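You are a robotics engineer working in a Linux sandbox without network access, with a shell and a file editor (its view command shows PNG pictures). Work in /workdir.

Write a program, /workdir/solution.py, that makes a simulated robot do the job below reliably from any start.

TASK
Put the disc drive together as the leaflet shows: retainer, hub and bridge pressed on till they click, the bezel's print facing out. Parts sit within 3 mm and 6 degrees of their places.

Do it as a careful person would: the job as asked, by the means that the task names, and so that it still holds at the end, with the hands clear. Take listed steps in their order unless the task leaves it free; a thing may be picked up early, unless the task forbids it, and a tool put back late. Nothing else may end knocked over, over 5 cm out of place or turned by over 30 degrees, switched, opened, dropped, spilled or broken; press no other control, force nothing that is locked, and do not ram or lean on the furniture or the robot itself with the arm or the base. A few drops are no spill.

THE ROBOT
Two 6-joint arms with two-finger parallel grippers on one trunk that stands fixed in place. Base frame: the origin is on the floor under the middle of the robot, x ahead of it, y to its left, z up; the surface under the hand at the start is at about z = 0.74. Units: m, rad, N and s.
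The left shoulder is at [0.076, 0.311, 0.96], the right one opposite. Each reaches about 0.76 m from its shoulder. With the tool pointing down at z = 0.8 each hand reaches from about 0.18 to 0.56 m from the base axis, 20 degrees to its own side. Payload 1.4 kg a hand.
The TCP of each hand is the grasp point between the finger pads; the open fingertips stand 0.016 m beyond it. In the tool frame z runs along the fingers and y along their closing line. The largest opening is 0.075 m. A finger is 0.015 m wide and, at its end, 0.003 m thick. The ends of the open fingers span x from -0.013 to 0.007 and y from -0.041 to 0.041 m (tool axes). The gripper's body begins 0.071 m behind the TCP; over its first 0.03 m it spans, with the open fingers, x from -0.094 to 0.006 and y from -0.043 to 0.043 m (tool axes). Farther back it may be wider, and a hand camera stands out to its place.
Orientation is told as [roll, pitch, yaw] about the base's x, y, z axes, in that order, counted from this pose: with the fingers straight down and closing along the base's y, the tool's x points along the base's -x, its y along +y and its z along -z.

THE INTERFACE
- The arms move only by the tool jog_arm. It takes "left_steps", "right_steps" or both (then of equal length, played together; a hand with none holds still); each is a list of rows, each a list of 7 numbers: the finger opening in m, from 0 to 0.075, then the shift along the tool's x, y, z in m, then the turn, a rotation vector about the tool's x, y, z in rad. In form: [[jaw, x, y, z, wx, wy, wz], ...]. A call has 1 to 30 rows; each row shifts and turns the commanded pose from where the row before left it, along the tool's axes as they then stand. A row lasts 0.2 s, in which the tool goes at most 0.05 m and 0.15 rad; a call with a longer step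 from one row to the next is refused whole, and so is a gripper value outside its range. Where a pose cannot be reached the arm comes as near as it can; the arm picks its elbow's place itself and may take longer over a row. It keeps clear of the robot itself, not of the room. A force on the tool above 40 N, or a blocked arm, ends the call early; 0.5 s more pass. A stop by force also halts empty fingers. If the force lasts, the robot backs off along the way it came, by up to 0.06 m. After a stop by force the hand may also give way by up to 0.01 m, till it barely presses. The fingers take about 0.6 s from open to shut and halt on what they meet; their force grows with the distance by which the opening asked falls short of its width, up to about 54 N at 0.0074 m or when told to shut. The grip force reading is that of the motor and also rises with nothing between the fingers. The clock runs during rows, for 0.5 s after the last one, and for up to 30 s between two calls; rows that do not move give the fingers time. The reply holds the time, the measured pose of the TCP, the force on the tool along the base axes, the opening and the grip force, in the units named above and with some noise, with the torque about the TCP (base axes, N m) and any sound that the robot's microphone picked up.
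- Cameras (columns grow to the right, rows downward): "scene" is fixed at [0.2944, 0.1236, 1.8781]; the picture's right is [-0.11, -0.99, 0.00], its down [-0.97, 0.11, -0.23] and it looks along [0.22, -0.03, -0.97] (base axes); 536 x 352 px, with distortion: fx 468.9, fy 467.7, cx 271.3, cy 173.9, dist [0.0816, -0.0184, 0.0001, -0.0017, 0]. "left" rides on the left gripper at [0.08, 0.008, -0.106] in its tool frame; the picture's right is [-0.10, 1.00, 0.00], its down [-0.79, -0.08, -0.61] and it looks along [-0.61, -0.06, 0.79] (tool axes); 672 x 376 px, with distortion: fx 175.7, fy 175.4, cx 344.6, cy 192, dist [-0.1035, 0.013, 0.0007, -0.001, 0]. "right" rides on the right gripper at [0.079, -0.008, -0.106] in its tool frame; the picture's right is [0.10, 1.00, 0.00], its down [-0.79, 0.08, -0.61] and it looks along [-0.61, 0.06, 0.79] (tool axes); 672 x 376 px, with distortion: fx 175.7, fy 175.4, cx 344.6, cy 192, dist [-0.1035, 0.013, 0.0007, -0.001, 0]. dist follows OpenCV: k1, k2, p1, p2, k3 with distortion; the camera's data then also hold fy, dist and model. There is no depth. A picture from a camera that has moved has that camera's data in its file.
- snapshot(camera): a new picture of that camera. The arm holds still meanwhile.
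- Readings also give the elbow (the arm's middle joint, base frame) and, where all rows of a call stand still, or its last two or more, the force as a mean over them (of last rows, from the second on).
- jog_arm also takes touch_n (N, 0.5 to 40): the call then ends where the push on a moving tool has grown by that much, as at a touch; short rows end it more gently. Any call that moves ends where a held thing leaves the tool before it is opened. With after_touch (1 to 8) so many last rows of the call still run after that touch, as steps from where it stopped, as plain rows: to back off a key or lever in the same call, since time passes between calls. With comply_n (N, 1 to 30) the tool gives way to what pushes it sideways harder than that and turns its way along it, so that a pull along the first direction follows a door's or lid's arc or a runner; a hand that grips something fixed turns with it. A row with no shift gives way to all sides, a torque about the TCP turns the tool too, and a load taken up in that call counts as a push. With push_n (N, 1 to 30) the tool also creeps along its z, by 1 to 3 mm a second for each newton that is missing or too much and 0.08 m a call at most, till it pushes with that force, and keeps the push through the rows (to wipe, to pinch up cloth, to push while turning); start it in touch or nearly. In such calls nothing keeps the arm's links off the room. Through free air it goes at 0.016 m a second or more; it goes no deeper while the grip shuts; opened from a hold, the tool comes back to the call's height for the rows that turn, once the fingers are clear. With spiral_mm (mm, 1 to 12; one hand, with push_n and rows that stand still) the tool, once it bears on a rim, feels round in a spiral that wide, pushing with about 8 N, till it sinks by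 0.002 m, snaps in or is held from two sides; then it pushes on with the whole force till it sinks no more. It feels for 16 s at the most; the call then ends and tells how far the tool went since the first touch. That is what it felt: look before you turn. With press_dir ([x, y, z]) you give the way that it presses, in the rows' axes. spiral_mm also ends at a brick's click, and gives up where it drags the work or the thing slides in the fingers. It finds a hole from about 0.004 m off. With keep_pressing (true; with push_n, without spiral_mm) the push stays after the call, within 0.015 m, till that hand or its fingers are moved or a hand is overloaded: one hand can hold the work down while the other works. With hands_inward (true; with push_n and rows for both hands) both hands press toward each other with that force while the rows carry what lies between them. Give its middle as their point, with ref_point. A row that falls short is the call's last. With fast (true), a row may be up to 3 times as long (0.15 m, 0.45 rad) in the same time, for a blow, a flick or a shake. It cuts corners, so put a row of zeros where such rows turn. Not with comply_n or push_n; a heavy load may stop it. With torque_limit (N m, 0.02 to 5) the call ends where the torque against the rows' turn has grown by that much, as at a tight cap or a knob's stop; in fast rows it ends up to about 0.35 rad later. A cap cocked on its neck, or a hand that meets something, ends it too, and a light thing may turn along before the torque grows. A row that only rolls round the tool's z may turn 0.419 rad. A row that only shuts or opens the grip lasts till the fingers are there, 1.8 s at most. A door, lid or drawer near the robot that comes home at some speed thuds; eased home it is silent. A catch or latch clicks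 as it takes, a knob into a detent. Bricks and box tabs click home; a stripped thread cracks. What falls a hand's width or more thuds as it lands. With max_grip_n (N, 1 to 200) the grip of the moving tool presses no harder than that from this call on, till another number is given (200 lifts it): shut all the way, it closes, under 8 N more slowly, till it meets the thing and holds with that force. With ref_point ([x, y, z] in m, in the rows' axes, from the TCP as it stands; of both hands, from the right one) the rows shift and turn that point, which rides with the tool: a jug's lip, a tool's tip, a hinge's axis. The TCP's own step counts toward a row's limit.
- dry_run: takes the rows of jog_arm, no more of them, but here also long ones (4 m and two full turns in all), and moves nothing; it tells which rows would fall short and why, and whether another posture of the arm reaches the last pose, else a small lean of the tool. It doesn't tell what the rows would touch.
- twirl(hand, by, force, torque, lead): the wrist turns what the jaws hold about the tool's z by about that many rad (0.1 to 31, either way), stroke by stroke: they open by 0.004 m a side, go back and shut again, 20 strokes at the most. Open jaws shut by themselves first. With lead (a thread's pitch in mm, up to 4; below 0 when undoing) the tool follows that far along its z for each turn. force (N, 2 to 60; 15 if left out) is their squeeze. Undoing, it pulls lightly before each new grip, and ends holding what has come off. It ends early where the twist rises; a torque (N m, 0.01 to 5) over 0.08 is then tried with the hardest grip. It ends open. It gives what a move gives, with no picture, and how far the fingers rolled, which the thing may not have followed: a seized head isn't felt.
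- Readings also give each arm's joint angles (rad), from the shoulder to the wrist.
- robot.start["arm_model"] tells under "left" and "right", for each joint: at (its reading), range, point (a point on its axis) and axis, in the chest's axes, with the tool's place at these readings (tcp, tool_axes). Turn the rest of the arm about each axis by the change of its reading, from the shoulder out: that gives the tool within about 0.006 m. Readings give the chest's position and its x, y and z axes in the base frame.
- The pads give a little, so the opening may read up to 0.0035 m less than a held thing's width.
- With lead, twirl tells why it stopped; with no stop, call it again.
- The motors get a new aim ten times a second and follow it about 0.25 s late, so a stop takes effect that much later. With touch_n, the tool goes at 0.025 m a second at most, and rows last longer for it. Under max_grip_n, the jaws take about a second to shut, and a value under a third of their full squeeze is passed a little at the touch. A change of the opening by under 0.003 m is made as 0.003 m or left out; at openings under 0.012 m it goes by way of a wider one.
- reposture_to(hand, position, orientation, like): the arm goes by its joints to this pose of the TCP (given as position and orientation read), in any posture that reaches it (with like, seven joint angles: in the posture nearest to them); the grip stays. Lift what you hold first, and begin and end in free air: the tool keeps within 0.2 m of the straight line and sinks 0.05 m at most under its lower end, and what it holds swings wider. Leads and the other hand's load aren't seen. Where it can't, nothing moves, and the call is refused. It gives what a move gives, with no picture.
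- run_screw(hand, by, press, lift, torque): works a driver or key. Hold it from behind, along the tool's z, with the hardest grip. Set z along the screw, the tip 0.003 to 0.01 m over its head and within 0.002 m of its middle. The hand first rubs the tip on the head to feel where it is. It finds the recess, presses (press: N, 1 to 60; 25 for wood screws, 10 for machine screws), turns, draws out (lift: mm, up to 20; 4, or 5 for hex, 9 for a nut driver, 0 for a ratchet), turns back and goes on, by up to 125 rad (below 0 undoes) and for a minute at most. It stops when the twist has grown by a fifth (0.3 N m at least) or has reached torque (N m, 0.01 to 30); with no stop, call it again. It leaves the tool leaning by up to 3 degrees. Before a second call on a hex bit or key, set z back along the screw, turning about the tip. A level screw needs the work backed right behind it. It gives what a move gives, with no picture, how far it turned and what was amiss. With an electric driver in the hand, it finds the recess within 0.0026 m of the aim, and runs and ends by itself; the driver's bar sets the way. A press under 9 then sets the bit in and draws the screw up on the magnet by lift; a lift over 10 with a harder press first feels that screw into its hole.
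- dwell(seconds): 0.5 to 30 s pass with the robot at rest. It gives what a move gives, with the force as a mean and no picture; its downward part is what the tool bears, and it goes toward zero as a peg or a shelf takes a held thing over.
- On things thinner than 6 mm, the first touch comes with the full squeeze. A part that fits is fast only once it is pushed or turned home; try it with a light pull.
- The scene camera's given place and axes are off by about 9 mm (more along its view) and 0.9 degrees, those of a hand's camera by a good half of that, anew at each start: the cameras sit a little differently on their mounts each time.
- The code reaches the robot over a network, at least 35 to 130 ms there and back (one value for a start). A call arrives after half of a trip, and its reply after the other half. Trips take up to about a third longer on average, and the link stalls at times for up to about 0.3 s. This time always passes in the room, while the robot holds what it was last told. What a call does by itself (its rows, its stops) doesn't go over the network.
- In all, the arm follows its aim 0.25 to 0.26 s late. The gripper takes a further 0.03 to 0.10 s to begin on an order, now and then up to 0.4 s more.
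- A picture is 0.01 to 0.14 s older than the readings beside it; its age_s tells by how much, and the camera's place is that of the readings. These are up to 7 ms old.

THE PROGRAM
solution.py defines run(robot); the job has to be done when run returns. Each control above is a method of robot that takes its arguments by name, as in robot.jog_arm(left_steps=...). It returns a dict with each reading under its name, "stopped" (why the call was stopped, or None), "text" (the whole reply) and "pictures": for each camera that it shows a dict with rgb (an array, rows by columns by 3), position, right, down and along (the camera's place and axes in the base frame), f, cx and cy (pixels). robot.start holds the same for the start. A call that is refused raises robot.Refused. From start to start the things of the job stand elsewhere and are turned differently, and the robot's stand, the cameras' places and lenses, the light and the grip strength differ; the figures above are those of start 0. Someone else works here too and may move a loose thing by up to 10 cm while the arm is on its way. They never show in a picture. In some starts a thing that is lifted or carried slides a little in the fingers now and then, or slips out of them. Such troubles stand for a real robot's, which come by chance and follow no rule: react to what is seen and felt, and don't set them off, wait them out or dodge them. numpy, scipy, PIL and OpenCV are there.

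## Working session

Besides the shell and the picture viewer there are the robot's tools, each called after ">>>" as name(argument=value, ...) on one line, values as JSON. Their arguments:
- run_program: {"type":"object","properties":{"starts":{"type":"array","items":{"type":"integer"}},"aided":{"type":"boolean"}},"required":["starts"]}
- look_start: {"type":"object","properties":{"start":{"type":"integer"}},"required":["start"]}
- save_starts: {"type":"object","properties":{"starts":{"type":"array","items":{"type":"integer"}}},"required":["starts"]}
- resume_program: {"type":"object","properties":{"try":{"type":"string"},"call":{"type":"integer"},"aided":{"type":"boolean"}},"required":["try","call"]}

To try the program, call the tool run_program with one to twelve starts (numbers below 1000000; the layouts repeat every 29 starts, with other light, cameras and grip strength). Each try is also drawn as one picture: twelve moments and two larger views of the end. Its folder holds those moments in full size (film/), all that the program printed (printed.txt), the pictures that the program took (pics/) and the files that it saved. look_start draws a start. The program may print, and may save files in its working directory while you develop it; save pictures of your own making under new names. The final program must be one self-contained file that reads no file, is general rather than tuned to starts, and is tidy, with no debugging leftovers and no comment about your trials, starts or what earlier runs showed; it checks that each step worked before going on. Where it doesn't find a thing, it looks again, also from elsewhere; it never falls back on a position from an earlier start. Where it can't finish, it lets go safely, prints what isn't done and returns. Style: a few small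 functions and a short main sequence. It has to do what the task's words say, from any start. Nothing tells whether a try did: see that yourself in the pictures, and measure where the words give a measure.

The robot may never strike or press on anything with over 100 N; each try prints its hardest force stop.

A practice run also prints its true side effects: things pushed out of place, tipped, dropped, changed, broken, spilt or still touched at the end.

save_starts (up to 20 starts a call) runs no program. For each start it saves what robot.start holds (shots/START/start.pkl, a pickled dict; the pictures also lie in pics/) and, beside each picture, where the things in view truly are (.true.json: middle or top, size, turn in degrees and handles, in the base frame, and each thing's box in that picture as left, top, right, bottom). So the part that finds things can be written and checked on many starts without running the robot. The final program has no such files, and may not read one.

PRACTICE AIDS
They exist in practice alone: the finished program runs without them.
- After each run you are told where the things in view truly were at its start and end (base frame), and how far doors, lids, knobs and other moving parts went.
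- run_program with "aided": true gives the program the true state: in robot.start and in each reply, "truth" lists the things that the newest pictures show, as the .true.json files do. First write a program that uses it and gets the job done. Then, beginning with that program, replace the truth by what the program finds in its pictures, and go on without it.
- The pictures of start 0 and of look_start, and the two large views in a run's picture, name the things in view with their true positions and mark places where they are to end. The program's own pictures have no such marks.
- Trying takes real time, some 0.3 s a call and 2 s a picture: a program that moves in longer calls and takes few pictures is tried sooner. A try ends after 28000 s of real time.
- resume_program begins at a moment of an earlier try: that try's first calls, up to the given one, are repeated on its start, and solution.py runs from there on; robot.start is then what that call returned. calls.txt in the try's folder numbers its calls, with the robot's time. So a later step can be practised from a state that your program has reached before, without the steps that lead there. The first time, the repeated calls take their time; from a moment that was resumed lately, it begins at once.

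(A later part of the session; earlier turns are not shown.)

>>> run_program(starts=[70,71,73,74,75,76,77,78,79], aided=true)

```text
start 70: the program ran to its end; ended at 37 s after 36 calls; force stops 0; side effects: none; picture: runs/019_start70/film.png
truly, at the start (base frame, m): drive frame middle [0.582, -0.063, 0.768], turned -91.0 degrees; orange damper middle [0.372, 0.066, 0.745], turned -67.0 degrees; orange damper middle [0.72, -0.123, 0.747], turned -98.0 degrees; blue damper middle [0.485, 0.205, 0.747], turned 19.0 degrees; white gear middle [0.465, -0.197, 0.748], turned 90.0 degrees; yellow gear middle [0.574, -0.358, 0.748], turned 68.0 degrees; grey gear middle [0.564, 0.099, 0.748], turned 98.0 degrees; laser deck middle [0.667, 0.182, 0.752], turned -167.0 degrees; white disc clamp middle [0.386, -0.127, 0.748], turned 42.0 degrees; front bezel middle [0.541, -0.281, 0.755], turned 161.0 degrees; red gear retainer middle [0.423, 0.027, 0.745], turned -141.0 degrees; black spindle hub middle [0.38, 0.214, 0.746], turned 152.0 degrees; clamp bridge middle [0.687, -0.249, 0.745], turned 90.0 degrees; white caddy middle [0.41, 0.395, 0.756], turned -90.0 degrees; small red valve middle [0.504, -0.431, 0.784], turned -82.0 degrees; blue can capacitor middle [0.568, -0.495, 0.79], turned -72.0 degrees
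truly, at the end (base frame, m): drive frame middle [0.582, -0.063, 0.768], turned -91.0 degrees; orange damper middle [0.372, 0.066, 0.745], turned -67.0 degrees; orange damper middle [0.72, -0.123, 0.747], turned -98.0 degrees; blue damper middle [0.485, 0.205, 0.747], turned 19.0 degrees; white gear middle [0.465, -0.197, 0.748], turned 90.0 degrees; yellow gear middle [0.574, -0.358, 0.748], turned 68.0 degrees; grey gear middle [0.564, 0.099, 0.748], turned 98.0 degrees; laser deck middle [0.667, 0.182, 0.752], turned -167.0 degrees; white disc clamp middle [0.386, -0.127, 0.748], turned 42.0 degrees; front bezel middle [0.541, -0.281, 0.755], turned 161.0 degrees; red gear retainer middle [0.423, 0.027, 0.745], turned -141.0 degrees; black spindle hub middle [0.38, 0.214, 0.746], turned 152.0 degrees; clamp bridge middle [0.687, -0.249, 0.745], turned 90.0 degrees; small red valve middle [0.504, -0.431, 0.784], turned -82.0 degrees; white caddy middle [0.41, 0.395, 0.756], turned -90.0 degrees; small red valve middle [0.568, -0.431, 0.784], turned -102.0 degrees

start 71: the program ran to its end; ended at 39 s after 36 calls; force stops 0; side effects: none; picture: runs/019_start71/film.png
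truly, at the start (base frame, m): drive frame middle [0.575, -0.081, 0.768], turned -89.0 degrees; orange damper middle [0.373, -0.018, 0.745], turned -9.0 degrees; orange damper middle [0.272, 0.171, 0.745], turned 136.0 degrees; blue damper middle [0.443, 0.227, 0.747], turned -91.0 degrees; blue damper middle [0.438, 0.121, 0.747], turned -155.0 degrees; white gear middle [0.624, -0.346, 0.748], turned -37.0 degrees; yellow gear middle [0.336, -0.217, 0.747], turned -47.0 degrees; grey gear middle [0.542, -0.25, 0.748], turned -165.0 degrees; laser deck middle [0.597, 0.144, 0.752], turned 62.0 degrees; white disc clamp middle [0.448, -0.244, 0.75], turned -92.0 degrees; front bezel middle [0.683, -0.286, 0.755], turned -96.0 degrees; red gear retainer middle [0.523, 0.036, 0.747], turned -68.0 degrees; black spindle hub middle [0.42, -0.168, 0.748], turned 25.0 degrees; clamp bridge middle [0.312, -0.082, 0.744], turned -11.0 degrees; white caddy middle [0.36, 0.395, 0.756], turned -90.0 degrees; small red valve middle [0.454, -0.431, 0.784], turned -82.0 degrees
truly, at the end (base frame, m): drive frame middle [0.575, -0.081, 0.768], turned -89.0 degrees; orange damper middle [0.373, -0.018, 0.745], turned -9.0 degrees; orange damper middle [0.272, 0.171, 0.745], turned 136.0 degrees; blue damper middle [0.443, 0.227, 0.747], turned -91.0 degrees; blue damper middle [0.438, 0.121, 0.747], turned -155.0 degrees; white gear middle [0.624, -0.346, 0.748], turned -37.0 degrees; yellow gear middle [0.336, -0.217, 0.747], turned -47.0 degrees; grey gear middle [0.542, -0.25, 0.748], turned -165.0 degrees; laser deck middle [0.597, 0.144, 0.752], turned 62.0 degrees; white disc clamp middle [0.448, -0.244, 0.75], turned -92.0 degrees; front bezel middle [0.683, -0.286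, 0.755], turned -96.0 degrees; red gear retainer middle [0.523, 0.036, 0.747], turned -68.0 degrees; black spindle hub middle [0.42, -0.168, 0.748], turned 25.0 degrees; clamp bridge middle [0.312, -0.082, 0.744], turned -11.0 degrees; small red valve middle [0.454, -0.431, 0.784], turned -82.0 degrees; white caddy middle [0.36, 0.395, 0.756], turned -90.0 degrees

start 73: the program ran to its end; ended at 35 s after 36 calls; force stops 0; side effects: none; picture: runs/019_start73/film.png
truly, at the start (base frame, m): drive frame middle [0.548, 0.14, 0.768], turned -90.0 degrees; orange damper middle [0.269, 0.316, 0.745], turned -170.0 degrees; orange damper middle [0.404, 0.225, 0.747], turned -68.0 degrees; blue damper middle [0.478, 0.254, 0.747], turned -162.0 degrees; blue damper middle [0.392, 0.025, 0.745], turned 140.0 degrees; white gear middle [0.416, -0.031, 0.748], turned 158.0 degrees; yellow gear middle [0.306, -0.084, 0.747], turned -118.0 degrees; grey gear middle [0.346, 0.249, 0.747], turned -56.0 degrees; laser deck middle [0.573, 0.346, 0.752], turned 164.0 degrees; white disc clamp middle [0.604, -0.165, 0.749], turned 77.0 degrees; front bezel middle [0.643, -0.031, 0.755], turned -102.0 degrees; red gear retainer middle [0.395, -0.091, 0.746], turned -176.0 degrees; black spindle hub middle [0.339, 0.117, 0.746], turned -169.0 degrees; clamp bridge middle [0.521, -0.048, 0.745], turned 50.0 degrees; small red valve middle [0.454, -0.231, 0.784], turned -82.0 degrees; blue can capacitor middle [0.518, -0.295, 0.79], turned -72.0 degrees
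truly, at the end (base frame, m): drive frame middle [0.548, 0.14, 0.768], turned -90.0 degrees; orange damper middle [0.269, 0.316, 0.745], turned -170.0 degrees; orange damper middle [0.404, 0.225, 0.747], turned -68.0 degrees; blue damper middle [0.478, 0.254, 0.747], turned -162.0 degrees; blue damper middle [0.392, 0.025, 0.745], turned 140.0 degrees; white gear middle [0.416, -0.031, 0.748], turned 158.0 degrees; yellow gear middle [0.306, -0.084, 0.747], turned -118.0 degrees; grey gear middle [0.346, 0.249, 0.747], turned -56.0 degrees; laser deck middle [0.573, 0.346, 0.752], turned 164.0 degrees; white disc clamp middle [0.604, -0.165, 0.749], turned 77.0 degrees; front bezel middle [0.643, -0.031, 0.755], turned -102.0 degrees; red gear retainer middle [0.395, -0.091, 0.746], turned -176.0 degrees; black spindle hub middle [0.339, 0.117, 0.746], turned -169.0 degrees; clamp bridge middle [0.521, -0.048, 0.745], turned 50.0 degrees; small red valve middle [0.454, -0.231, 0.784], turned -82.0 degrees; blue can capacitor middle [0.518, -0.295, 0.79], turned -72.0 degrees

start 74: the program ran to its end; ended at 38 s after 34 calls; force stops 0; side effects: none; picture: runs/019_start74/film.png
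truly, at the start (base frame, m): drive frame middle [0.553, 0.088, 0.768], turned -86.0 degrees; orange damper middle [0.412, 0.0, 0.747], turned 95.0 degrees; orange damper middle [0.433, 0.347, 0.747], turned 141.0 degrees; blue damper middle [0.289, 0.277, 0.745], turned -69.0 degrees; blue damper middle [0.696, 0.291, 0.747], turned 120.0 degrees; white gear middle [0.369, 0.043, 0.747], turned 73.0 degrees; yellow gear middle [0.499, -0.158, 0.748], turned 53.0 degrees; grey gear middle [0.297, -0.195, 0.747], turned -78.0 degrees; laser deck middle [0.603, 0.255, 0.752], turned 170.0 degrees; white disc clamp middle [0.459, -0.066, 0.75], turned -165.0 degrees; front bezel middle [0.664, -0.102, 0.755], turned -115.0 degrees; red gear retainer middle [0.389, 0.134, 0.745], turned 19.0 degrees; black spindle hub middle [0.471, 0.253, 0.748], turned 137.0 degrees; clamp bridge middle [0.588, -0.128, 0.745], turned -85.0 degrees; small red valve middle [0.454, -0.281, 0.784], turned -82.0 degrees; blue can capacitor middle [0.518, -0.345, 0.79], turned -72.0 degrees
truly, at the end (base frame, m): drive frame middle [0.553, 0.088, 0.768], turned -86.0 degrees; orange damper middle [0.412, 0.0, 0.747], turned 95.0 degrees; orange damper middle [0.433, 0.347, 0.747], turned 141.0 degrees; blue damper middle [0.289, 0.277, 0.745], turned -69.0 degrees; blue damper middle [0.696, 0.291, 0.747], turned 120.0 degrees; white gear middle [0.369, 0.043, 0.747], turned 73.0 degrees; yellow gear middle [0.499, -0.158, 0.748], turned 53.0 degrees; grey gear middle [0.297, -0.195, 0.747], turned -78.0 degrees; laser deck middle [0.603, 0.255, 0.752], turned 170.0 degrees; white disc clamp middle [0.459, -0.066, 0.75], turned -165.0 degrees; front bezel middle [0.664, -0.102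, 0.755], turned -115.0 degrees; red gear retainer middle [0.389, 0.134, 0.745], turned 19.0 degrees; black spindle hub middle [0.471, 0.253, 0.748], turned 137.0 degrees; clamp bridge middle [0.588, -0.128, 0.745], turned -85.0 degrees; small red valve middle [0.454, -0.281, 0.784], turned -82.0 degrees; blue can capacitor middle [0.518, -0.345, 0.79], turned -72.0 degrees

start 75: the program ran to its end; ended at 36 s after 36 calls; force stops 0; side effects: none; picture: runs/019_start75/film.png
truly, at the start (base frame, m): drive frame middle [0.556, -0.037, 0.768], turned -97.0 degrees; orange damper middle [0.389, -0.167, 0.745], turned -77.0 degrees; orange damper middle [0.452, 0.118, 0.747], turned 3.0 degrees; blue damper middle [0.451, 0.191, 0.747], turned 35.0 degrees; blue damper middle [0.351, 0.071, 0.745], turned 104.0 degrees; white gear middle [0.298, -0.332, 0.747], turned -92.0 degrees; yellow gear middle [0.446, -0.206, 0.748], turned 6.0 degrees; grey gear middle [0.431, -0.284, 0.748], turned 1.0 degrees; laser deck middle [0.58, 0.145, 0.752], turned 88.0 degrees; white disc clamp middle [0.45, -0.354, 0.75], turned -157.0 degrees; front bezel middle [0.738, -0.346, 0.755], turned 22.0 degrees; red gear retainer middle [0.646, -0.156, 0.747], turned -132.0 degrees; black spindle hub middle [0.391, -0.043, 0.747], turned 77.0 degrees; clamp bridge middle [0.584, -0.277, 0.745], turned -113.0 degrees; small red valve middle [0.454, -0.431, 0.784], turned -82.0 degrees; small red valve middle [0.518, -0.431, 0.784], turned -102.0 degrees
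truly, at the end (base frame, m): drive frame middle [0.556, -0.037, 0.768], turned -97.0 degrees; orange damper middle [0.389, -0.167, 0.745], turned -77.0 degrees; orange damper middle [0.452, 0.118, 0.747], turned 3.0 degrees; blue damper middle [0.451, 0.191, 0.747], turned 35.0 degrees; blue damper middle [0.351, 0.071, 0.745], turned 104.0 degrees; white gear middle [0.298, -0.332, 0.747], turned -92.0 degrees; yellow gear middle [0.446, -0.206, 0.748], turned 6.0 degrees; grey gear middle [0.431, -0.284, 0.748], turned 1.0 degrees; laser deck middle [0.58, 0.145, 0.752], turned 88.0 degrees; white disc clamp middle [0.45, -0.354, 0.75], turned -157.0 degrees; front bezel middle [0.738, -0.346, 0.755], turned 22.0 degrees; black spindle hub middle [0.391, -0.043, 0.747], turned 77.0 degrees; clamp bridge middle [0.584, -0.277, 0.745], turned -113.0 degrees; small red valve middle [0.454, -0.431, 0.784], turned -82.0 degrees; white caddy middle [0.36, 0.395, 0.756], turned -90.0 degrees; small red valve middle [0.518, -0.431, 0.784], turned -102.0 degrees

start 76: the program ran to its end; ended at 40 s after 36 calls; force stops 0; side effects: none; picture: runs/019_start76/film.png
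truly, at the start (base frame, m): drive frame middle [0.535, 0.005, 0.768], turned -92.0 degrees; orange damper middle [0.321, 0.042, 0.745], turned 160.0 degrees; orange damper middle [0.362, 0.065, 0.745], turned 15.0 degrees; blue damper middle [0.606, 0.113, 0.747], turned 26.0 degrees; blue damper middle [0.433, 0.141, 0.747], turned 126.0 degrees; white gear middle [0.642, -0.31, 0.748], turned 71.0 degrees; yellow gear middle [0.42, -0.153, 0.748], turned 86.0 degrees; grey gear middle [0.481, -0.194, 0.748], turned 165.0 degrees; laser deck middle [0.606, 0.223, 0.752], turned 16.0 degrees; white disc clamp middle [0.499, -0.124, 0.75], turned 88.0 degrees; front bezel middle [0.315, -0.172, 0.754], turned -28.0 degrees; red gear retainer middle [0.439, -0.294, 0.747], turned -72.0 degrees; black spindle hub middle [0.37, -0.061, 0.746], turned -153.0 degrees; clamp bridge middle [0.609, -0.199, 0.745], turned -90.0 degrees; small red valve middle [0.454, -0.381, 0.784], turned -82.0 degrees; small red valve middle [0.518, -0.381, 0.784], turned -102.0 degrees
truly, at the end (base frame, m): drive frame middle [0.535, 0.005, 0.768], turned -92.0 degrees; orange damper middle [0.321, 0.042, 0.745], turned 160.0 degrees; orange damper middle [0.362, 0.065, 0.745], turned 15.0 degrees; blue damper middle [0.606, 0.113, 0.747], turned 26.0 degrees; blue damper middle [0.433, 0.141, 0.747], turned 126.0 degrees; white gear middle [0.642, -0.31, 0.748], turned 71.0 degrees; yellow gear middle [0.42, -0.153, 0.748], turned 86.0 degrees; grey gear middle [0.481, -0.194, 0.748], turned 165.0 degrees; laser deck middle [0.606, 0.223, 0.752], turned 16.0 degrees; white disc clamp middle [0.499, -0.124, 0.75], turned 88.0 degrees; front bezel middle [0.315, -0.172, 0.754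], turned -28.0 degrees; red gear retainer middle [0.439, -0.294, 0.747], turned -72.0 degrees; black spindle hub middle [0.37, -0.061, 0.746], turned -153.0 degrees; clamp bridge middle [0.609, -0.199, 0.745], turned -90.0 degrees; small red valve middle [0.454, -0.381, 0.784], turned -82.0 degrees; small red valve middle [0.518, -0.381, 0.784], turned -102.0 degrees

start 77: the program ran to its end; ended at 38 s after 36 calls; force stops 0; side effects: none; picture: runs/019_start77/film.png
truly, at the start (base frame, m): drive frame middle [0.555, 0.106, 0.768], turned -95.0 degrees; orange damper middle [0.464, 0.363, 0.747], turned 128.0 degrees; orange damper middle [0.33, 0.089, 0.745], turned 125.0 degrees; blue damper middle [0.328, 0.244, 0.745], turned -77.0 degrees; blue damper middle [0.583, 0.387, 0.747], turned 71.0 degrees; white gear middle [0.34, -0.031, 0.747], turned -76.0 degrees; yellow gear middle [0.358, -0.164, 0.747], turned -24.0 degrees; grey gear middle [0.431, -0.045, 0.748], turned 119.0 degrees; laser deck middle [0.553, 0.273, 0.752], turned -176.0 degrees; white disc clamp middle [0.297, -0.167, 0.748], turned 83.0 degrees; front bezel middle [0.655, -0.109, 0.755], turned -93.0 degrees; red gear retainer middle [0.701, -0.206, 0.747], turned 65.0 degrees; black spindle hub middle [0.368, 0.326, 0.746], turned 42.0 degrees; clamp bridge middle [0.6, -0.15, 0.745], turned -85.0 degrees; small red valve middle [0.454, -0.281, 0.784], turned -82.0 degrees; blue can capacitor middle [0.518, -0.345, 0.79], turned -72.0 degrees
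truly, at the end (base frame, m): drive frame middle [0.555, 0.106, 0.768], turned -95.0 degrees; orange damper middle [0.464, 0.363, 0.747], turned 128.0 degrees; orange damper middle [0.33, 0.089, 0.745], turned 125.0 degrees; blue damper middle [0.328, 0.244, 0.745], turned -77.0 degrees; blue damper middle [0.583, 0.387, 0.747], turned 71.0 degrees; white gear middle [0.34, -0.031, 0.747], turned -76.0 degrees; yellow gear middle [0.358, -0.164, 0.747], turned -24.0 degrees; grey gear middle [0.431, -0.045, 0.748], turned 119.0 degrees; laser deck middle [0.553, 0.273, 0.752], turned -176.0 degrees; white disc clamp middle [0.297, -0.167, 0.748], turned 83.0 degrees; front bezel middle [0.655, -0.109, 0.755], turned -93.0 degrees; red gear retainer middle [0.701, -0.206, 0.747], turned 65.0 degrees; black spindle hub middle [0.368, 0.326, 0.746], turned 42.0 degrees; clamp bridge middle [0.6, -0.15, 0.745], turned -85.0 degrees; small red valve middle [0.454, -0.281, 0.784], turned -82.0 degrees; white cartridge fuse middle [0.454, -0.345, 0.757], turned 90.0 degrees

start 78: the program ran to its end; ended at 42 s after 36 calls; force stops 0; side effects: none; picture: runs/019_start78/film.png
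truly, at the start (base frame, m): drive frame middle [0.611, -0.095, 0.768], turned -90.0 degrees; orange damper middle [0.545, 0.044, 0.747], turned -63.0 degrees; orange damper middle [0.396, -0.14, 0.745], turned 4.0 degrees; blue damper middle [0.536, 0.116, 0.747], turned -11.0 degrees; white gear middle [0.579, -0.288, 0.748], turned -126.0 degrees; yellow gear middle [0.451, -0.169, 0.748], turned -69.0 degrees; grey gear middle [0.526, -0.373, 0.748], turned -176.0 degrees; laser deck middle [0.65, 0.112, 0.752], turned 2.0 degrees; white disc clamp middle [0.555, -0.217, 0.75], turned -7.0 degrees; front bezel middle [0.749, -0.334, 0.755], turned -72.0 degrees; red gear retainer middle [0.728, -0.24, 0.747], turned 35.0 degrees; black spindle hub middle [0.462, 0.168, 0.748], turned 176.0 degrees; clamp bridge middle [0.365, -0.338, 0.744], turned -6.0 degrees; small red valve middle [0.504, -0.481, 0.784], turned -82.0 degrees; white caddy middle [0.41, 0.345, 0.756], turned -90.0 degrees; small red valve middle [0.568, -0.481, 0.784], turned -102.0 degrees
truly, at the end (base frame, m): drive frame middle [0.611, -0.095, 0.768], turned -90.0 degrees; orange damper middle [0.545, 0.044, 0.747], turned -63.0 degrees; orange damper middle [0.396, -0.14, 0.745], turned 4.0 degrees; blue damper middle [0.536, 0.116, 0.747], turned -11.0 degrees; blue damper middle [0.417, -0.054, 0.745], turned -54.0 degrees; white gear middle [0.579, -0.288, 0.748], turned -126.0 degrees; yellow gear middle [0.451, -0.169, 0.748], turned -69.0 degrees; grey gear middle [0.526, -0.373, 0.748], turned -176.0 degrees; laser deck middle [0.65, 0.112, 0.752], turned 2.0 degrees; white disc clamp middle [0.555, -0.217, 0.75], turned -7.0 degrees; front bezel middle [0.749, -0.334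, 0.755], turned -72.0 degrees; red gear retainer middle [0.728, -0.24, 0.747], turned 35.0 degrees; black spindle hub middle [0.462, 0.168, 0.748], turned 176.0 degrees; clamp bridge middle [0.365, -0.338, 0.744], turned -6.0 degrees; small red valve middle [0.504, -0.481, 0.784], turned -82.0 degrees; white caddy middle [0.41, 0.345, 0.756], turned -90.0 degrees

start 79: the program ran to its end; ended at 38 s after 36 calls; force stops 0; side effects: none; picture: runs/019_start79/film.png
truly, at the start (base frame, m): drive frame middle [0.559, 0.014, 0.768], turned -89.0 degrees; orange damper middle [0.447, 0.143, 0.747], turned 169.0 degrees; orange damper middle [0.374, 0.02, 0.745], turned 62.0 degrees; blue damper middle [0.405, 0.07, 0.747], turned -8.0 degrees; blue damper middle [0.438, 0.247, 0.747], turned 177.0 degrees; white gear middle [0.418, -0.141, 0.748], turned -120.0 degrees; yellow gear middle [0.598, -0.239, 0.748], turned -174.0 degrees; grey gear middle [0.332, -0.169, 0.747], turned -32.0 degrees; laser deck middle [0.578, 0.265, 0.752], turned 39.0 degrees; white disc clamp middle [0.394, 0.117, 0.749], turned -163.0 degrees; front bezel middle [0.66, -0.21, 0.755], turned -91.0 degrees; red gear retainer middle [0.318, 0.056, 0.745], turned -140.0 degrees; black spindle hub middle [0.587, 0.136, 0.748], turned 170.0 degrees; clamp bridge middle [0.504, -0.197, 0.745], turned 107.0 degrees; small red valve middle [0.454, -0.331, 0.784], turned -82.0 degrees; small red valve middle [0.518, -0.331, 0.784], turned -102.0 degrees
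truly, at the end (base frame, m): drive frame middle [0.559, 0.014, 0.768], turned -89.0 degrees; orange damper middle [0.447, 0.143, 0.747], turned 169.0 degrees; orange damper middle [0.374, 0.02, 0.745], turned 62.0 degrees; blue damper middle [0.405, 0.07, 0.747], turned -8.0 degrees; blue damper middle [0.438, 0.247, 0.747], turned 177.0 degrees; white gear middle [0.418, -0.141, 0.748], turned -120.0 degrees; yellow gear middle [0.598, -0.239, 0.748], turned -174.0 degrees; grey gear middle [0.332, -0.169, 0.747], turned -32.0 degrees; laser deck middle [0.578, 0.265, 0.752], turned 39.0 degrees; white disc clamp middle [0.394, 0.117, 0.749], turned -163.0 degrees; front bezel middle [0.66, -0.21, 0.755], turned -91.0 degrees; red gear retainer middle [0.318, 0.056, 0.745], turned -140.0 degrees; black spindle hub middle [0.587, 0.136, 0.748], turned 170.0 degrees; clamp bridge middle [0.504, -0.197, 0.745], turned 107.0 degrees; small red valve middle [0.454, -0.331, 0.784], turned -82.0 degrees; small red valve middle [0.518, -0.331, 0.784], turned -102.0 degrees
```

>>> run_program(starts=[80,81,82,83,84,85,86,111,136], aided=true)

```text
start 80: the program ran to its end; ended at 38 s after 36 calls; force stops 0; side effects: none; picture: runs/020_start80/film.png
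truly, at the start (base frame, m): drive frame middle [0.595, -0.025, 0.768], turned -80.0 degrees; orange damper middle [0.394, 0.127, 0.745], turned 96.0 degrees; orange damper middle [0.558, 0.102, 0.747], turned 114.0 degrees; blue damper middle [0.424, 0.21, 0.745], turned -116.0 degrees; blue damper middle [0.345, 0.246, 0.745], turned 158.0 degrees; white gear middle [0.421, -0.115, 0.747], turned 164.0 degrees; yellow gear middle [0.323, -0.227, 0.747], turned 167.0 degrees; grey gear middle [0.422, -0.002, 0.747], turned 115.0 degrees; laser deck middle [0.644, 0.201, 0.752], turned 111.0 degrees; white disc clamp middle [0.333, -0.318, 0.748], turned 57.0 degrees; front bezel middle [0.508, -0.184, 0.755], turned -3.0 degrees; red gear retainer middle [0.528, -0.328, 0.747], turned 128.0 degrees; black spindle hub middle [0.496, 0.212, 0.748], turned 55.0 degrees; clamp bridge middle [0.685, -0.236, 0.745], turned 91.0 degrees; small red valve middle [0.504, -0.381, 0.784], turned -82.0 degrees; white caddy middle [0.41, 0.445, 0.756], turned -90.0 degrees
truly, at the end (base frame, m): drive frame middle [0.595, -0.025, 0.768], turned -80.0 degrees; orange damper middle [0.394, 0.127, 0.745], turned 96.0 degrees; orange damper middle [0.558, 0.102, 0.747], turned 114.0 degrees; blue damper middle [0.424, 0.21, 0.745], turned -116.0 degrees; blue damper middle [0.345, 0.246, 0.745], turned 158.0 degrees; white gear middle [0.421, -0.115, 0.747], turned 164.0 degrees; yellow gear middle [0.323, -0.227, 0.747], turned 167.0 degrees; grey gear middle [0.422, -0.002, 0.747], turned 115.0 degrees; laser deck middle [0.644, 0.201, 0.752], turned 111.0 degrees; white disc clamp middle [0.333, -0.318, 0.748], turned 57.0 degrees; front bezel middle [0.508, -0.184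, 0.755], turned -3.0 degrees; red gear retainer middle [0.528, -0.328, 0.747], turned 128.0 degrees; black spindle hub middle [0.496, 0.212, 0.748], turned 55.0 degrees; clamp bridge middle [0.685, -0.236, 0.745], turned 91.0 degrees; small red valve middle [0.504, -0.381, 0.784], turned -82.0 degrees; small red valve middle [0.568, -0.381, 0.784], turned -102.0 degrees

start 81: the program ran to its end; ended at 39 s after 36 calls; force stops 0; side effects: none; picture: runs/020_start81/film.png
truly, at the start (base frame, m): drive frame middle [0.554, 0.027, 0.768], turned -88.0 degrees; orange damper middle [0.531, 0.299, 0.747], turned 136.0 degrees; orange damper middle [0.388, 0.327, 0.745], turned -48.0 degrees; blue damper middle [0.44, 0.261, 0.747], turned 108.0 degrees; blue damper middle [0.386, 0.027, 0.745], turned 2.0 degrees; white gear middle [0.339, 0.078, 0.747], turned -107.0 degrees; yellow gear middle [0.363, -0.028, 0.747], turned -111.0 degrees; grey gear middle [0.497, -0.162, 0.748], turned 176.0 degrees; laser deck middle [0.593, 0.196, 0.752], turned -134.0 degrees; white disc clamp middle [0.48, 0.152, 0.75], turned -103.0 degrees; front bezel middle [0.745, -0.232, 0.755], turned 170.0 degrees; red gear retainer middle [0.312, 0.025, 0.745], turned 168.0 degrees; black spindle hub middle [0.611, 0.311, 0.748], turned 6.0 degrees; clamp bridge middle [0.584, -0.183, 0.745], turned -90.0 degrees; small red valve middle [0.454, -0.331, 0.784], turned -82.0 degrees; blue can capacitor middle [0.518, -0.395, 0.79], turned -72.0 degrees
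truly, at the end (base frame, m): drive frame middle [0.554, 0.027, 0.768], turned -88.0 degrees; orange damper middle [0.531, 0.299, 0.747], turned 136.0 degrees; orange damper middle [0.388, 0.327, 0.745], turned -48.0 degrees; blue damper middle [0.44, 0.261, 0.747], turned 108.0 degrees; blue damper middle [0.386, 0.027, 0.745], turned 2.0 degrees; white gear middle [0.339, 0.078, 0.747], turned -107.0 degrees; yellow gear middle [0.363, -0.028, 0.747], turned -111.0 degrees; grey gear middle [0.497, -0.162, 0.748], turned 176.0 degrees; laser deck middle [0.593, 0.196, 0.752], turned -134.0 degrees; white disc clamp middle [0.48, 0.152, 0.75], turned -103.0 degrees; front bezel middle [0.745, -0.232, 0.755], turned 170.0 degrees; red gear retainer middle [0.312, 0.025, 0.745], turned 168.0 degrees; black spindle hub middle [0.611, 0.311, 0.748], turned 6.0 degrees; clamp bridge middle [0.584, -0.183, 0.745], turned -90.0 degrees; small red valve middle [0.454, -0.331, 0.784], turned -82.0 degrees; small red valve middle [0.518, -0.331, 0.784], turned -102.0 degrees

start 82: the program ran to its end; ended at 37 s after 36 calls; force stops 0; side effects: none; picture: runs/020_start82/film.png
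truly, at the start (base frame, m): drive frame middle [0.545, 0.057, 0.768], turned -85.0 degrees; orange damper middle [0.378, 0.105, 0.745], turned -105.0 degrees; orange damper middle [0.337, 0.184, 0.745], turned -177.0 degrees; blue damper middle [0.438, 0.187, 0.747], turned -164.0 degrees; blue damper middle [0.325, 0.055, 0.745], turned -28.0 degrees; white gear middle [0.351, -0.042, 0.747], turned 57.0 degrees; yellow gear middle [0.329, -0.127, 0.747], turned 139.0 degrees; grey gear middle [0.331, -0.211, 0.747], turned -9.0 degrees; laser deck middle [0.612, 0.268, 0.752], turned -5.0 degrees; white disc clamp middle [0.631, -0.123, 0.75], turned 82.0 degrees; front bezel middle [0.657, -0.277, 0.746], turned 4.0 degrees; red gear retainer middle [0.536, 0.175, 0.747], turned 46.0 degrees; black spindle hub middle [0.392, 0.254, 0.747], turned -44.0 degrees; clamp bridge middle [0.517, -0.146, 0.745], turned -101.0 degrees; small red valve middle [0.454, -0.331, 0.784], turned -82.0 degrees; blue can capacitor middle [0.518, -0.395, 0.79], turned -72.0 degrees
truly, at the end (base frame, m): drive frame middle [0.545, 0.057, 0.768], turned -85.0 degrees; orange damper middle [0.378, 0.105, 0.745], turned -105.0 degrees; orange damper middle [0.337, 0.184, 0.745], turned -177.0 degrees; blue damper middle [0.438, 0.187, 0.747], turned -164.0 degrees; blue damper middle [0.325, 0.055, 0.745], turned -28.0 degrees; white gear middle [0.351, -0.042, 0.747], turned 57.0 degrees; yellow gear middle [0.329, -0.127, 0.747], turned 139.0 degrees; grey gear middle [0.331, -0.211, 0.747], turned -9.0 degrees; laser deck middle [0.612, 0.268, 0.752], turned -5.0 degrees; white disc clamp middle [0.631, -0.123, 0.75], turned 82.0 degrees; front bezel middle [0.657,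 -0.277, 0.746], turned 4.0 degrees; red gear retainer middle [0.536, 0.175, 0.747], turned 46.0 degrees; black spindle hub middle [0.392, 0.254, 0.747], turned -44.0 degrees; clamp bridge middle [0.517, -0.146, 0.745], turned -101.0 degrees; small red valve middle [0.454, -0.331, 0.784], turned -82.0 degrees; small red valve middle [0.518, -0.331, 0.784], turned -102.0 degrees

start 83: the program ran to its end; ended at 40 s after 36 calls; force stops 0; side effects: none; picture: runs/020_start83/film.png
truly, at the start (base frame, m): drive frame middle [0.613, -0.003, 0.768], turned -89.0 degrees; orange damper middle [0.454, 0.119, 0.747], turned 80.0 degrees; orange damper middle [0.732, 0.281, 0.747], turned 153.0 degrees; blue damper middle [0.44, 0.158, 0.745], turned -171.0 degrees; blue damper middle [0.368, 0.147, 0.745], turned 72.0 degrees; white gear middle [0.513, -0.285, 0.748], turned 67.0 degrees; yellow gear middle [0.395, -0.173, 0.747], turned -143.0 degrees; grey gear middle [0.342, -0.286, 0.747], turned -105.0 degrees; laser deck middle [0.602, 0.2, 0.752], turned 176.0 degrees; white disc clamp middle [0.525, -0.156, 0.75], turned -20.0 degrees; front bezel middle [0.734, -0.205, 0.755], turned -89.0 degrees; red gear retainer middle [0.477, -0.026, 0.747], turned -27.0 degrees; black spindle hub middle [0.431, 0.011, 0.746], turned -31.0 degrees; clamp bridge middle [0.648, -0.177, 0.745], turned -87.0 degrees; small red valve middle [0.504, -0.381, 0.784], turned -82.0 degrees; small red valve middle [0.568, -0.381, 0.784], turned -102.0 degrees
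truly, at the end (base frame, m): drive frame middle [0.613, -0.003, 0.768], turned -89.0 degrees; orange damper middle [0.454, 0.119, 0.747], turned 80.0 degrees; orange damper middle [0.732, 0.281, 0.747], turned 153.0 degrees; blue damper middle [0.44, 0.158, 0.745], turned -171.0 degrees; blue damper middle [0.368, 0.147, 0.745], turned 72.0 degrees; white gear middle [0.513, -0.285, 0.748], turned 67.0 degrees; yellow gear middle [0.395, -0.173, 0.747], turned -143.0 degrees; grey gear middle [0.342, -0.286, 0.747], turned -105.0 degrees; laser deck middle [0.602, 0.2, 0.752], turned 176.0 degrees; white disc clamp middle [0.525, -0.156, 0.75], turned -20.0 degrees; front bezel middle [0.734, -0.205, 0.755], turned -89.0 degrees; red gear retainer middle [0.477, -0.026, 0.747], turned -27.0 degrees; black spindle hub middle [0.431, 0.011, 0.746], turned -31.0 degrees; clamp bridge middle [0.648, -0.177, 0.745], turned -87.0 degrees; small red valve middle [0.504, -0.381, 0.784], turned -82.0 degrees; small red valve middle [0.568, -0.381, 0.784], turned -102.0 degrees

start 84: the program ran to its end; ended at 40 s after 36 calls; force stops 0; side effects: none; picture: runs/020_start84/film.png
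truly, at the start (base frame, m): drive frame middle [0.458, -0.052, 0.768], turned -90.0 degrees; orange damper middle [0.261, 0.155, 0.745], turned 38.0 degrees; orange damper middle [0.642, 0.251, 0.745], turned -172.0 degrees; blue damper middle [0.31, 0.218, 0.745], turned 79.0 degrees; blue damper middle [0.308, 0.037, 0.745], turned 160.0 degrees; white gear middle [0.459, -0.259, 0.748], turned 45.0 degrees; yellow gear middle [0.533, -0.204, 0.748], turned -100.0 degrees; grey gear middle [0.395, -0.345, 0.748], turned -138.0 degrees; laser deck middle [0.558, 0.135, 0.752], turned -100.0 degrees; white disc clamp middle [0.371, -0.171, 0.748], turned 92.0 degrees; front bezel middle [0.682, -0.308, 0.755], turned -127.0 degrees; red gear retainer middle [0.379, -0.23, 0.745], turned -29.0 degrees; black spindle hub middle [0.275, -0.011, 0.746], turned 99.0 degrees; clamp bridge middle [0.643, -0.082, 0.745], turned 67.0 degrees; small red valve middle [0.454, -0.431, 0.784], turned -82.0 degrees; small red valve middle [0.518, -0.431, 0.784], turned -102.0 degrees
truly, at the end (base frame, m): drive frame middle [0.458, -0.052, 0.768], turned -90.0 degrees; orange damper middle [0.261, 0.155, 0.745], turned 38.0 degrees; orange damper middle [0.642, 0.251, 0.745], turned -172.0 degrees; blue damper middle [0.31, 0.218, 0.745], turned 79.0 degrees; blue damper middle [0.308, 0.037, 0.745], turned 160.0 degrees; white gear middle [0.459, -0.259, 0.748], turned 45.0 degrees; yellow gear middle [0.533, -0.204, 0.748], turned -100.0 degrees; grey gear middle [0.395, -0.345, 0.748], turned -138.0 degrees; laser deck middle [0.558, 0.135, 0.752], turned -100.0 degrees; white disc clamp middle [0.371, -0.171, 0.748], turned 92.0 degrees; front bezel middle [0.682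, -0.308, 0.755], turned -127.0 degrees; red gear retainer middle [0.379, -0.23, 0.745], turned -29.0 degrees; black spindle hub middle [0.275, -0.011, 0.746], turned 99.0 degrees; clamp bridge middle [0.643, -0.082, 0.745], turned 67.0 degrees; small red valve middle [0.454, -0.431, 0.784], turned -82.0 degrees; white caddy middle [0.36, 0.395, 0.756], turned -90.0 degrees

start 85: the program ran to its end; ended at 41 s after 36 calls; force stops 0; side effects: none; picture: runs/020_start85/film.png
truly, at the start (base frame, m): drive frame middle [0.545, -0.051, 0.768], turned -89.0 degrees; orange damper middle [0.342, 0.02, 0.745], turned 74.0 degrees; orange damper middle [0.237, -0.014, 0.745], turned 109.0 degrees; blue damper middle [0.479, 0.055, 0.747], turned 85.0 degrees; blue damper middle [0.289, -0.043, 0.745], turned 12.0 degrees; white gear middle [0.41, -0.217, 0.748], turned -98.0 degrees; yellow gear middle [0.38, -0.031, 0.747], turned 136.0 degrees; grey gear middle [0.455, -0.284, 0.748], turned 75.0 degrees; laser deck middle [0.512, 0.181, 0.752], turned 90.0 degrees; white disc clamp middle [0.383, -0.328, 0.748], turned -140.0 degrees; front bezel middle [0.674, -0.276, 0.755], turned -91.0 degrees; red gear retainer middle [0.637, -0.172, 0.747], turned -92.0 degrees; black spindle hub middle [0.578, 0.09, 0.748], turned 144.0 degrees; clamp bridge middle [0.582, -0.294, 0.745], turned -73.0 degrees; small red valve middle [0.454, -0.431, 0.784], turned -82.0 degrees; small red valve middle [0.518, -0.431, 0.784], turned -102.0 degrees
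truly, at the end (base frame, m): drive frame middle [0.545, -0.051, 0.768], turned -89.0 degrees; orange damper middle [0.342, 0.02, 0.745], turned 74.0 degrees; orange damper middle [0.237, -0.014, 0.745], turned 109.0 degrees; blue damper middle [0.479, 0.055, 0.747], turned 85.0 degrees; blue damper middle [0.289, -0.043, 0.745], turned 12.0 degrees; white gear middle [0.41, -0.217, 0.748], turned -98.0 degrees; yellow gear middle [0.38, -0.031, 0.747], turned 136.0 degrees; grey gear middle [0.455, -0.284, 0.748], turned 75.0 degrees; laser deck middle [0.512, 0.181, 0.752], turned 90.0 degrees; white disc clamp middle [0.383, -0.328, 0.748], turned -140.0 degrees; front bezel middle [0.674, -0.276, 0.755], turned -91.0 degrees; black spindle hub middle [0.578, 0.09, 0.748], turned 144.0 degrees; clamp bridge middle [0.582, -0.294, 0.745], turned -73.0 degrees; small red valve middle [0.454, -0.431, 0.784], turned -82.0 degrees; white caddy middle [0.36, 0.395, 0.756], turned -90.0 degrees; small red valve middle [0.518, -0.431, 0.784], turned -102.0 degrees

start 86: the program ran to its end; ended at 39 s after 36 calls; force stops 0; side effects: none; picture: runs/020_start86/film.png
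truly, at the start (base frame, m): drive frame middle [0.562, -0.021, 0.768], turned -95.0 degrees; orange damper middle [0.591, 0.294, 0.747], turned 84.0 degrees; orange damper middle [0.323, 0.178, 0.745], turned 15.0 degrees; blue damper middle [0.39, 0.117, 0.745], turned 179.0 degrees; blue damper middle [0.52, 0.226, 0.747], turned 59.0 degrees; white gear middle [0.482, 0.123, 0.748], turned -96.0 degrees; yellow gear middle [0.291, -0.162, 0.747], turned 178.0 degrees; grey gear middle [0.296, 0.005, 0.747], turned 116.0 degrees; laser deck middle [0.632, 0.145, 0.752], turned 100.0 degrees; white disc clamp middle [0.353, -0.141, 0.748], turned 137.0 degrees; front bezel middle [0.525, -0.157, 0.755], turned 175.0 degrees; red gear retainer middle [0.528, 0.142, 0.747], turned 88.0 degrees; black spindle hub middle [0.53, 0.274, 0.748], turned -80.0 degrees; clamp bridge middle [0.482, -0.26, 0.745], turned -27.0 degrees; white caddy middle [0.36, 0.445, 0.756], turned -90.0 degrees; red lens brush middle [0.515, 0.605, 0.79], turned 90.0 degrees
truly, at the end (base frame, m): drive frame middle [0.562, -0.021, 0.768], turned -95.0 degrees; orange damper middle [0.591, 0.294, 0.747], turned 84.0 degrees; orange damper middle [0.323, 0.178, 0.745], turned 15.0 degrees; blue damper middle [0.39, 0.117, 0.745], turned 179.0 degrees; blue damper middle [0.52, 0.226, 0.747], turned 59.0 degrees; white gear middle [0.482, 0.123, 0.748], turned -96.0 degrees; yellow gear middle [0.291, -0.162, 0.747], turned 178.0 degrees; grey gear middle [0.296, 0.005, 0.747], turned 116.0 degrees; laser deck middle [0.632, 0.145, 0.752], turned 100.0 degrees; white disc clamp middle [0.353, -0.141, 0.748], turned 137.0 degrees; front bezel middle [0.525, -0.157, 0.755], turned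 175.0 degrees; red gear retainer middle [0.528, 0.142, 0.747], turned 88.0 degrees; black spindle hub middle [0.53, 0.274, 0.748], turned -80.0 degrees; clamp bridge middle [0.482, -0.26, 0.745], turned -27.0 degrees; small red valve middle [0.454, -0.381, 0.784], turned -82.0 degrees; small red valve middle [0.518, -0.381, 0.784], turned -102.0 degrees

start 111: the program ran to its end; ended at 39 s after 36 calls; force stops 0; side effects: none; picture: runs/020_start111/film.png
truly, at the start (base frame, m): drive frame middle [0.545, 0.057, 0.768], turned -85.0 degrees; orange damper middle [0.378, 0.105, 0.745], turned -105.0 degrees; orange damper middle [0.337, 0.184, 0.745], turned -177.0 degrees; blue damper middle [0.438, 0.187, 0.747], turned -164.0 degrees; blue damper middle [0.325, 0.055, 0.745], turned -28.0 degrees; white gear middle [0.351, -0.042, 0.747], turned 57.0 degrees; yellow gear middle [0.329, -0.127, 0.747], turned 139.0 degrees; grey gear middle [0.331, -0.211, 0.747], turned -9.0 degrees; laser deck middle [0.612, 0.268, 0.752], turned -5.0 degrees; white disc clamp middle [0.631, -0.123, 0.75], turned 82.0 degrees; front bezel middle [0.657, -0.277, 0.746], turned 4.0 degrees; red gear retainer middle [0.536, 0.175, 0.747], turned 46.0 degrees; black spindle hub middle [0.392, 0.254, 0.747], turned -44.0 degrees; clamp bridge middle [0.517, -0.146, 0.745], turned -101.0 degrees; small red valve middle [0.454, -0.331, 0.784], turned -82.0 degrees; blue can capacitor middle [0.518, -0.395, 0.79], turned -72.0 degrees
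truly, at the end (base frame, m): drive frame middle [0.545, 0.057, 0.768], turned -85.0 degrees; orange damper middle [0.378, 0.105, 0.745], turned -105.0 degrees; orange damper middle [0.337, 0.184, 0.745], turned -177.0 degrees; blue damper middle [0.438, 0.187, 0.747], turned -164.0 degrees; blue damper middle [0.325, 0.055, 0.745], turned -28.0 degrees; white gear middle [0.351, -0.042, 0.747], turned 57.0 degrees; yellow gear middle [0.329, -0.127, 0.747], turned 139.0 degrees; grey gear middle [0.331, -0.211, 0.747], turned -9.0 degrees; laser deck middle [0.612, 0.268, 0.752], turned -5.0 degrees; white disc clamp middle [0.631, -0.123, 0.75], turned 82.0 degrees; front bezel middle [0.657, -0.277, 0.746], turned 4.0 degrees; black spindle hub middle [0.392, 0.254, 0.747], turned -44.0 degrees; clamp bridge middle [0.517, -0.146, 0.745], turned -101.0 degrees; small red valve middle [0.454, -0.331, 0.784], turned -82.0 degrees; small red valve middle [0.518, -0.331, 0.784], turned -102.0 degrees; blue can capacitor middle [0.518, -0.395, 0.79], turned -72.0 degrees

start 136: the program ran to its end; ended at 37 s after 36 calls; force stops 0; side effects: none; picture: runs/020_start136/film.png
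truly, at the start (base frame, m): drive frame middle [0.611, -0.095, 0.768], turned -90.0 degrees; orange damper middle [0.545, 0.044, 0.747], turned -63.0 degrees; orange damper middle [0.396, -0.14, 0.745], turned 4.0 degrees; blue damper middle [0.536, 0.116, 0.747], turned -11.0 degrees; blue damper middle [0.417, -0.054, 0.745], turned -54.0 degrees; white gear middle [0.579, -0.288, 0.748], turned -126.0 degrees; yellow gear middle [0.451, -0.169, 0.748], turned -69.0 degrees; grey gear middle [0.526, -0.373, 0.748], turned -176.0 degrees; laser deck middle [0.65, 0.112, 0.752], turned 2.0 degrees; white disc clamp middle [0.555, -0.217, 0.75], turned -7.0 degrees; front bezel middle [0.749, -0.334, 0.755], turned -72.0 degrees; red gear retainer middle [0.728, -0.24, 0.747], turned 35.0 degrees; black spindle hub middle [0.462, 0.168, 0.748], turned 176.0 degrees; clamp bridge middle [0.365, -0.338, 0.744], turned -6.0 degrees; white caddy middle [0.41, 0.345, 0.756], turned -90.0 degrees; small red valve middle [0.504, -0.481, 0.784], turned -82.0 degrees
truly, at the end (base frame, m): drive frame middle [0.611, -0.095, 0.768], turned -90.0 degrees; orange damper middle [0.545, 0.044, 0.747], turned -63.0 degrees; orange damper middle [0.396, -0.14, 0.745], turned 4.0 degrees; blue damper middle [0.536, 0.116, 0.747], turned -11.0 degrees; blue damper middle [0.417, -0.054, 0.745], turned -54.0 degrees; white gear middle [0.579, -0.288, 0.748], turned -126.0 degrees; yellow gear middle [0.451, -0.169, 0.748], turned -69.0 degrees; grey gear middle [0.526, -0.373, 0.748], turned -176.0 degrees; laser deck middle [0.65, 0.112, 0.752], turned 2.0 degrees; white disc clamp middle [0.555, -0.217, 0.75], turned -7.0 degrees; front bezel middle [0.749, -0.334, 0.755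], turned -72.0 degrees; red gear retainer middle [0.728, -0.24, 0.747], turned 35.0 degrees; black spindle hub middle [0.462, 0.168, 0.748], turned 176.0 degrees; clamp bridge middle [0.365, -0.338, 0.744], turned -6.0 degrees; small red valve middle [0.504, -0.481, 0.784], turned -82.0 degrees; white caddy middle [0.41, 0.345, 0.756], turned -90.0 degrees
```

```bash
cd /workdir; ls; ls src old exp; wc -l src/*.py dev.py; cat build.sh
```

```text
an.py
an2.py
an3.py
ba.py
build.sh
cam.py
dev.py
ed.py
err.pkl
exp
fr.py
gp.pkl
kin.py
lay.py
layouts.pkl
lg.sh
lib.py
log.txt
models.py
old
pics
plan_test.py
plot.py
rp.py
runs
shots
show.py
solution.py
src
start0
sv.py
t.py
tr.sh
v
views.pkl
vis.py
where.py
exp:
common.py
e1.py
e2.py
e3.py
e4.py
e5.py
e6.py
e7.py
e8.py
e9.py

old:
base0.py
leaf.py
pnp0.py
src3
src4
src5
src6
stats.py
t1.py
t10.py
t2.py
t3.py
t4.py
t5.py
t6.py
t7.py
t8.py
t9.py

src:
a_geo.py
b_vis.py
c_models.py
c_parts.py
d_arm.py
e_table.py
f_cell.py
g_plan.py
h_move.py
i_handle.py
j_find.py
k_job.py
   81 src/a_geo.py
  224 src/b_vis.py
   99 src/c_models.py
   61 src/c_parts.py
  190 src/d_arm.py
   80 src/e_table.py
   95 src/f_cell.py
  120 src/g_plan.py
   98 src/h_move.py
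  184 src/i_handle.py
  139 src/j_find.py
   95 src/k_job.py
   52 dev.py
 1518 total
#!/bin/bash
# build.sh [experiment.py]: lib.py = sources + dev helpers; solution.py = lib.py + experiment
cd /workdir; (for f in src/*.py; do cat $f; echo; echo; done; cat dev.py) > lib.py; cat lib.py $1 > solution.py </dev/null; python3 -c "import ast;ast.parse(open('solution.py').read())"
```

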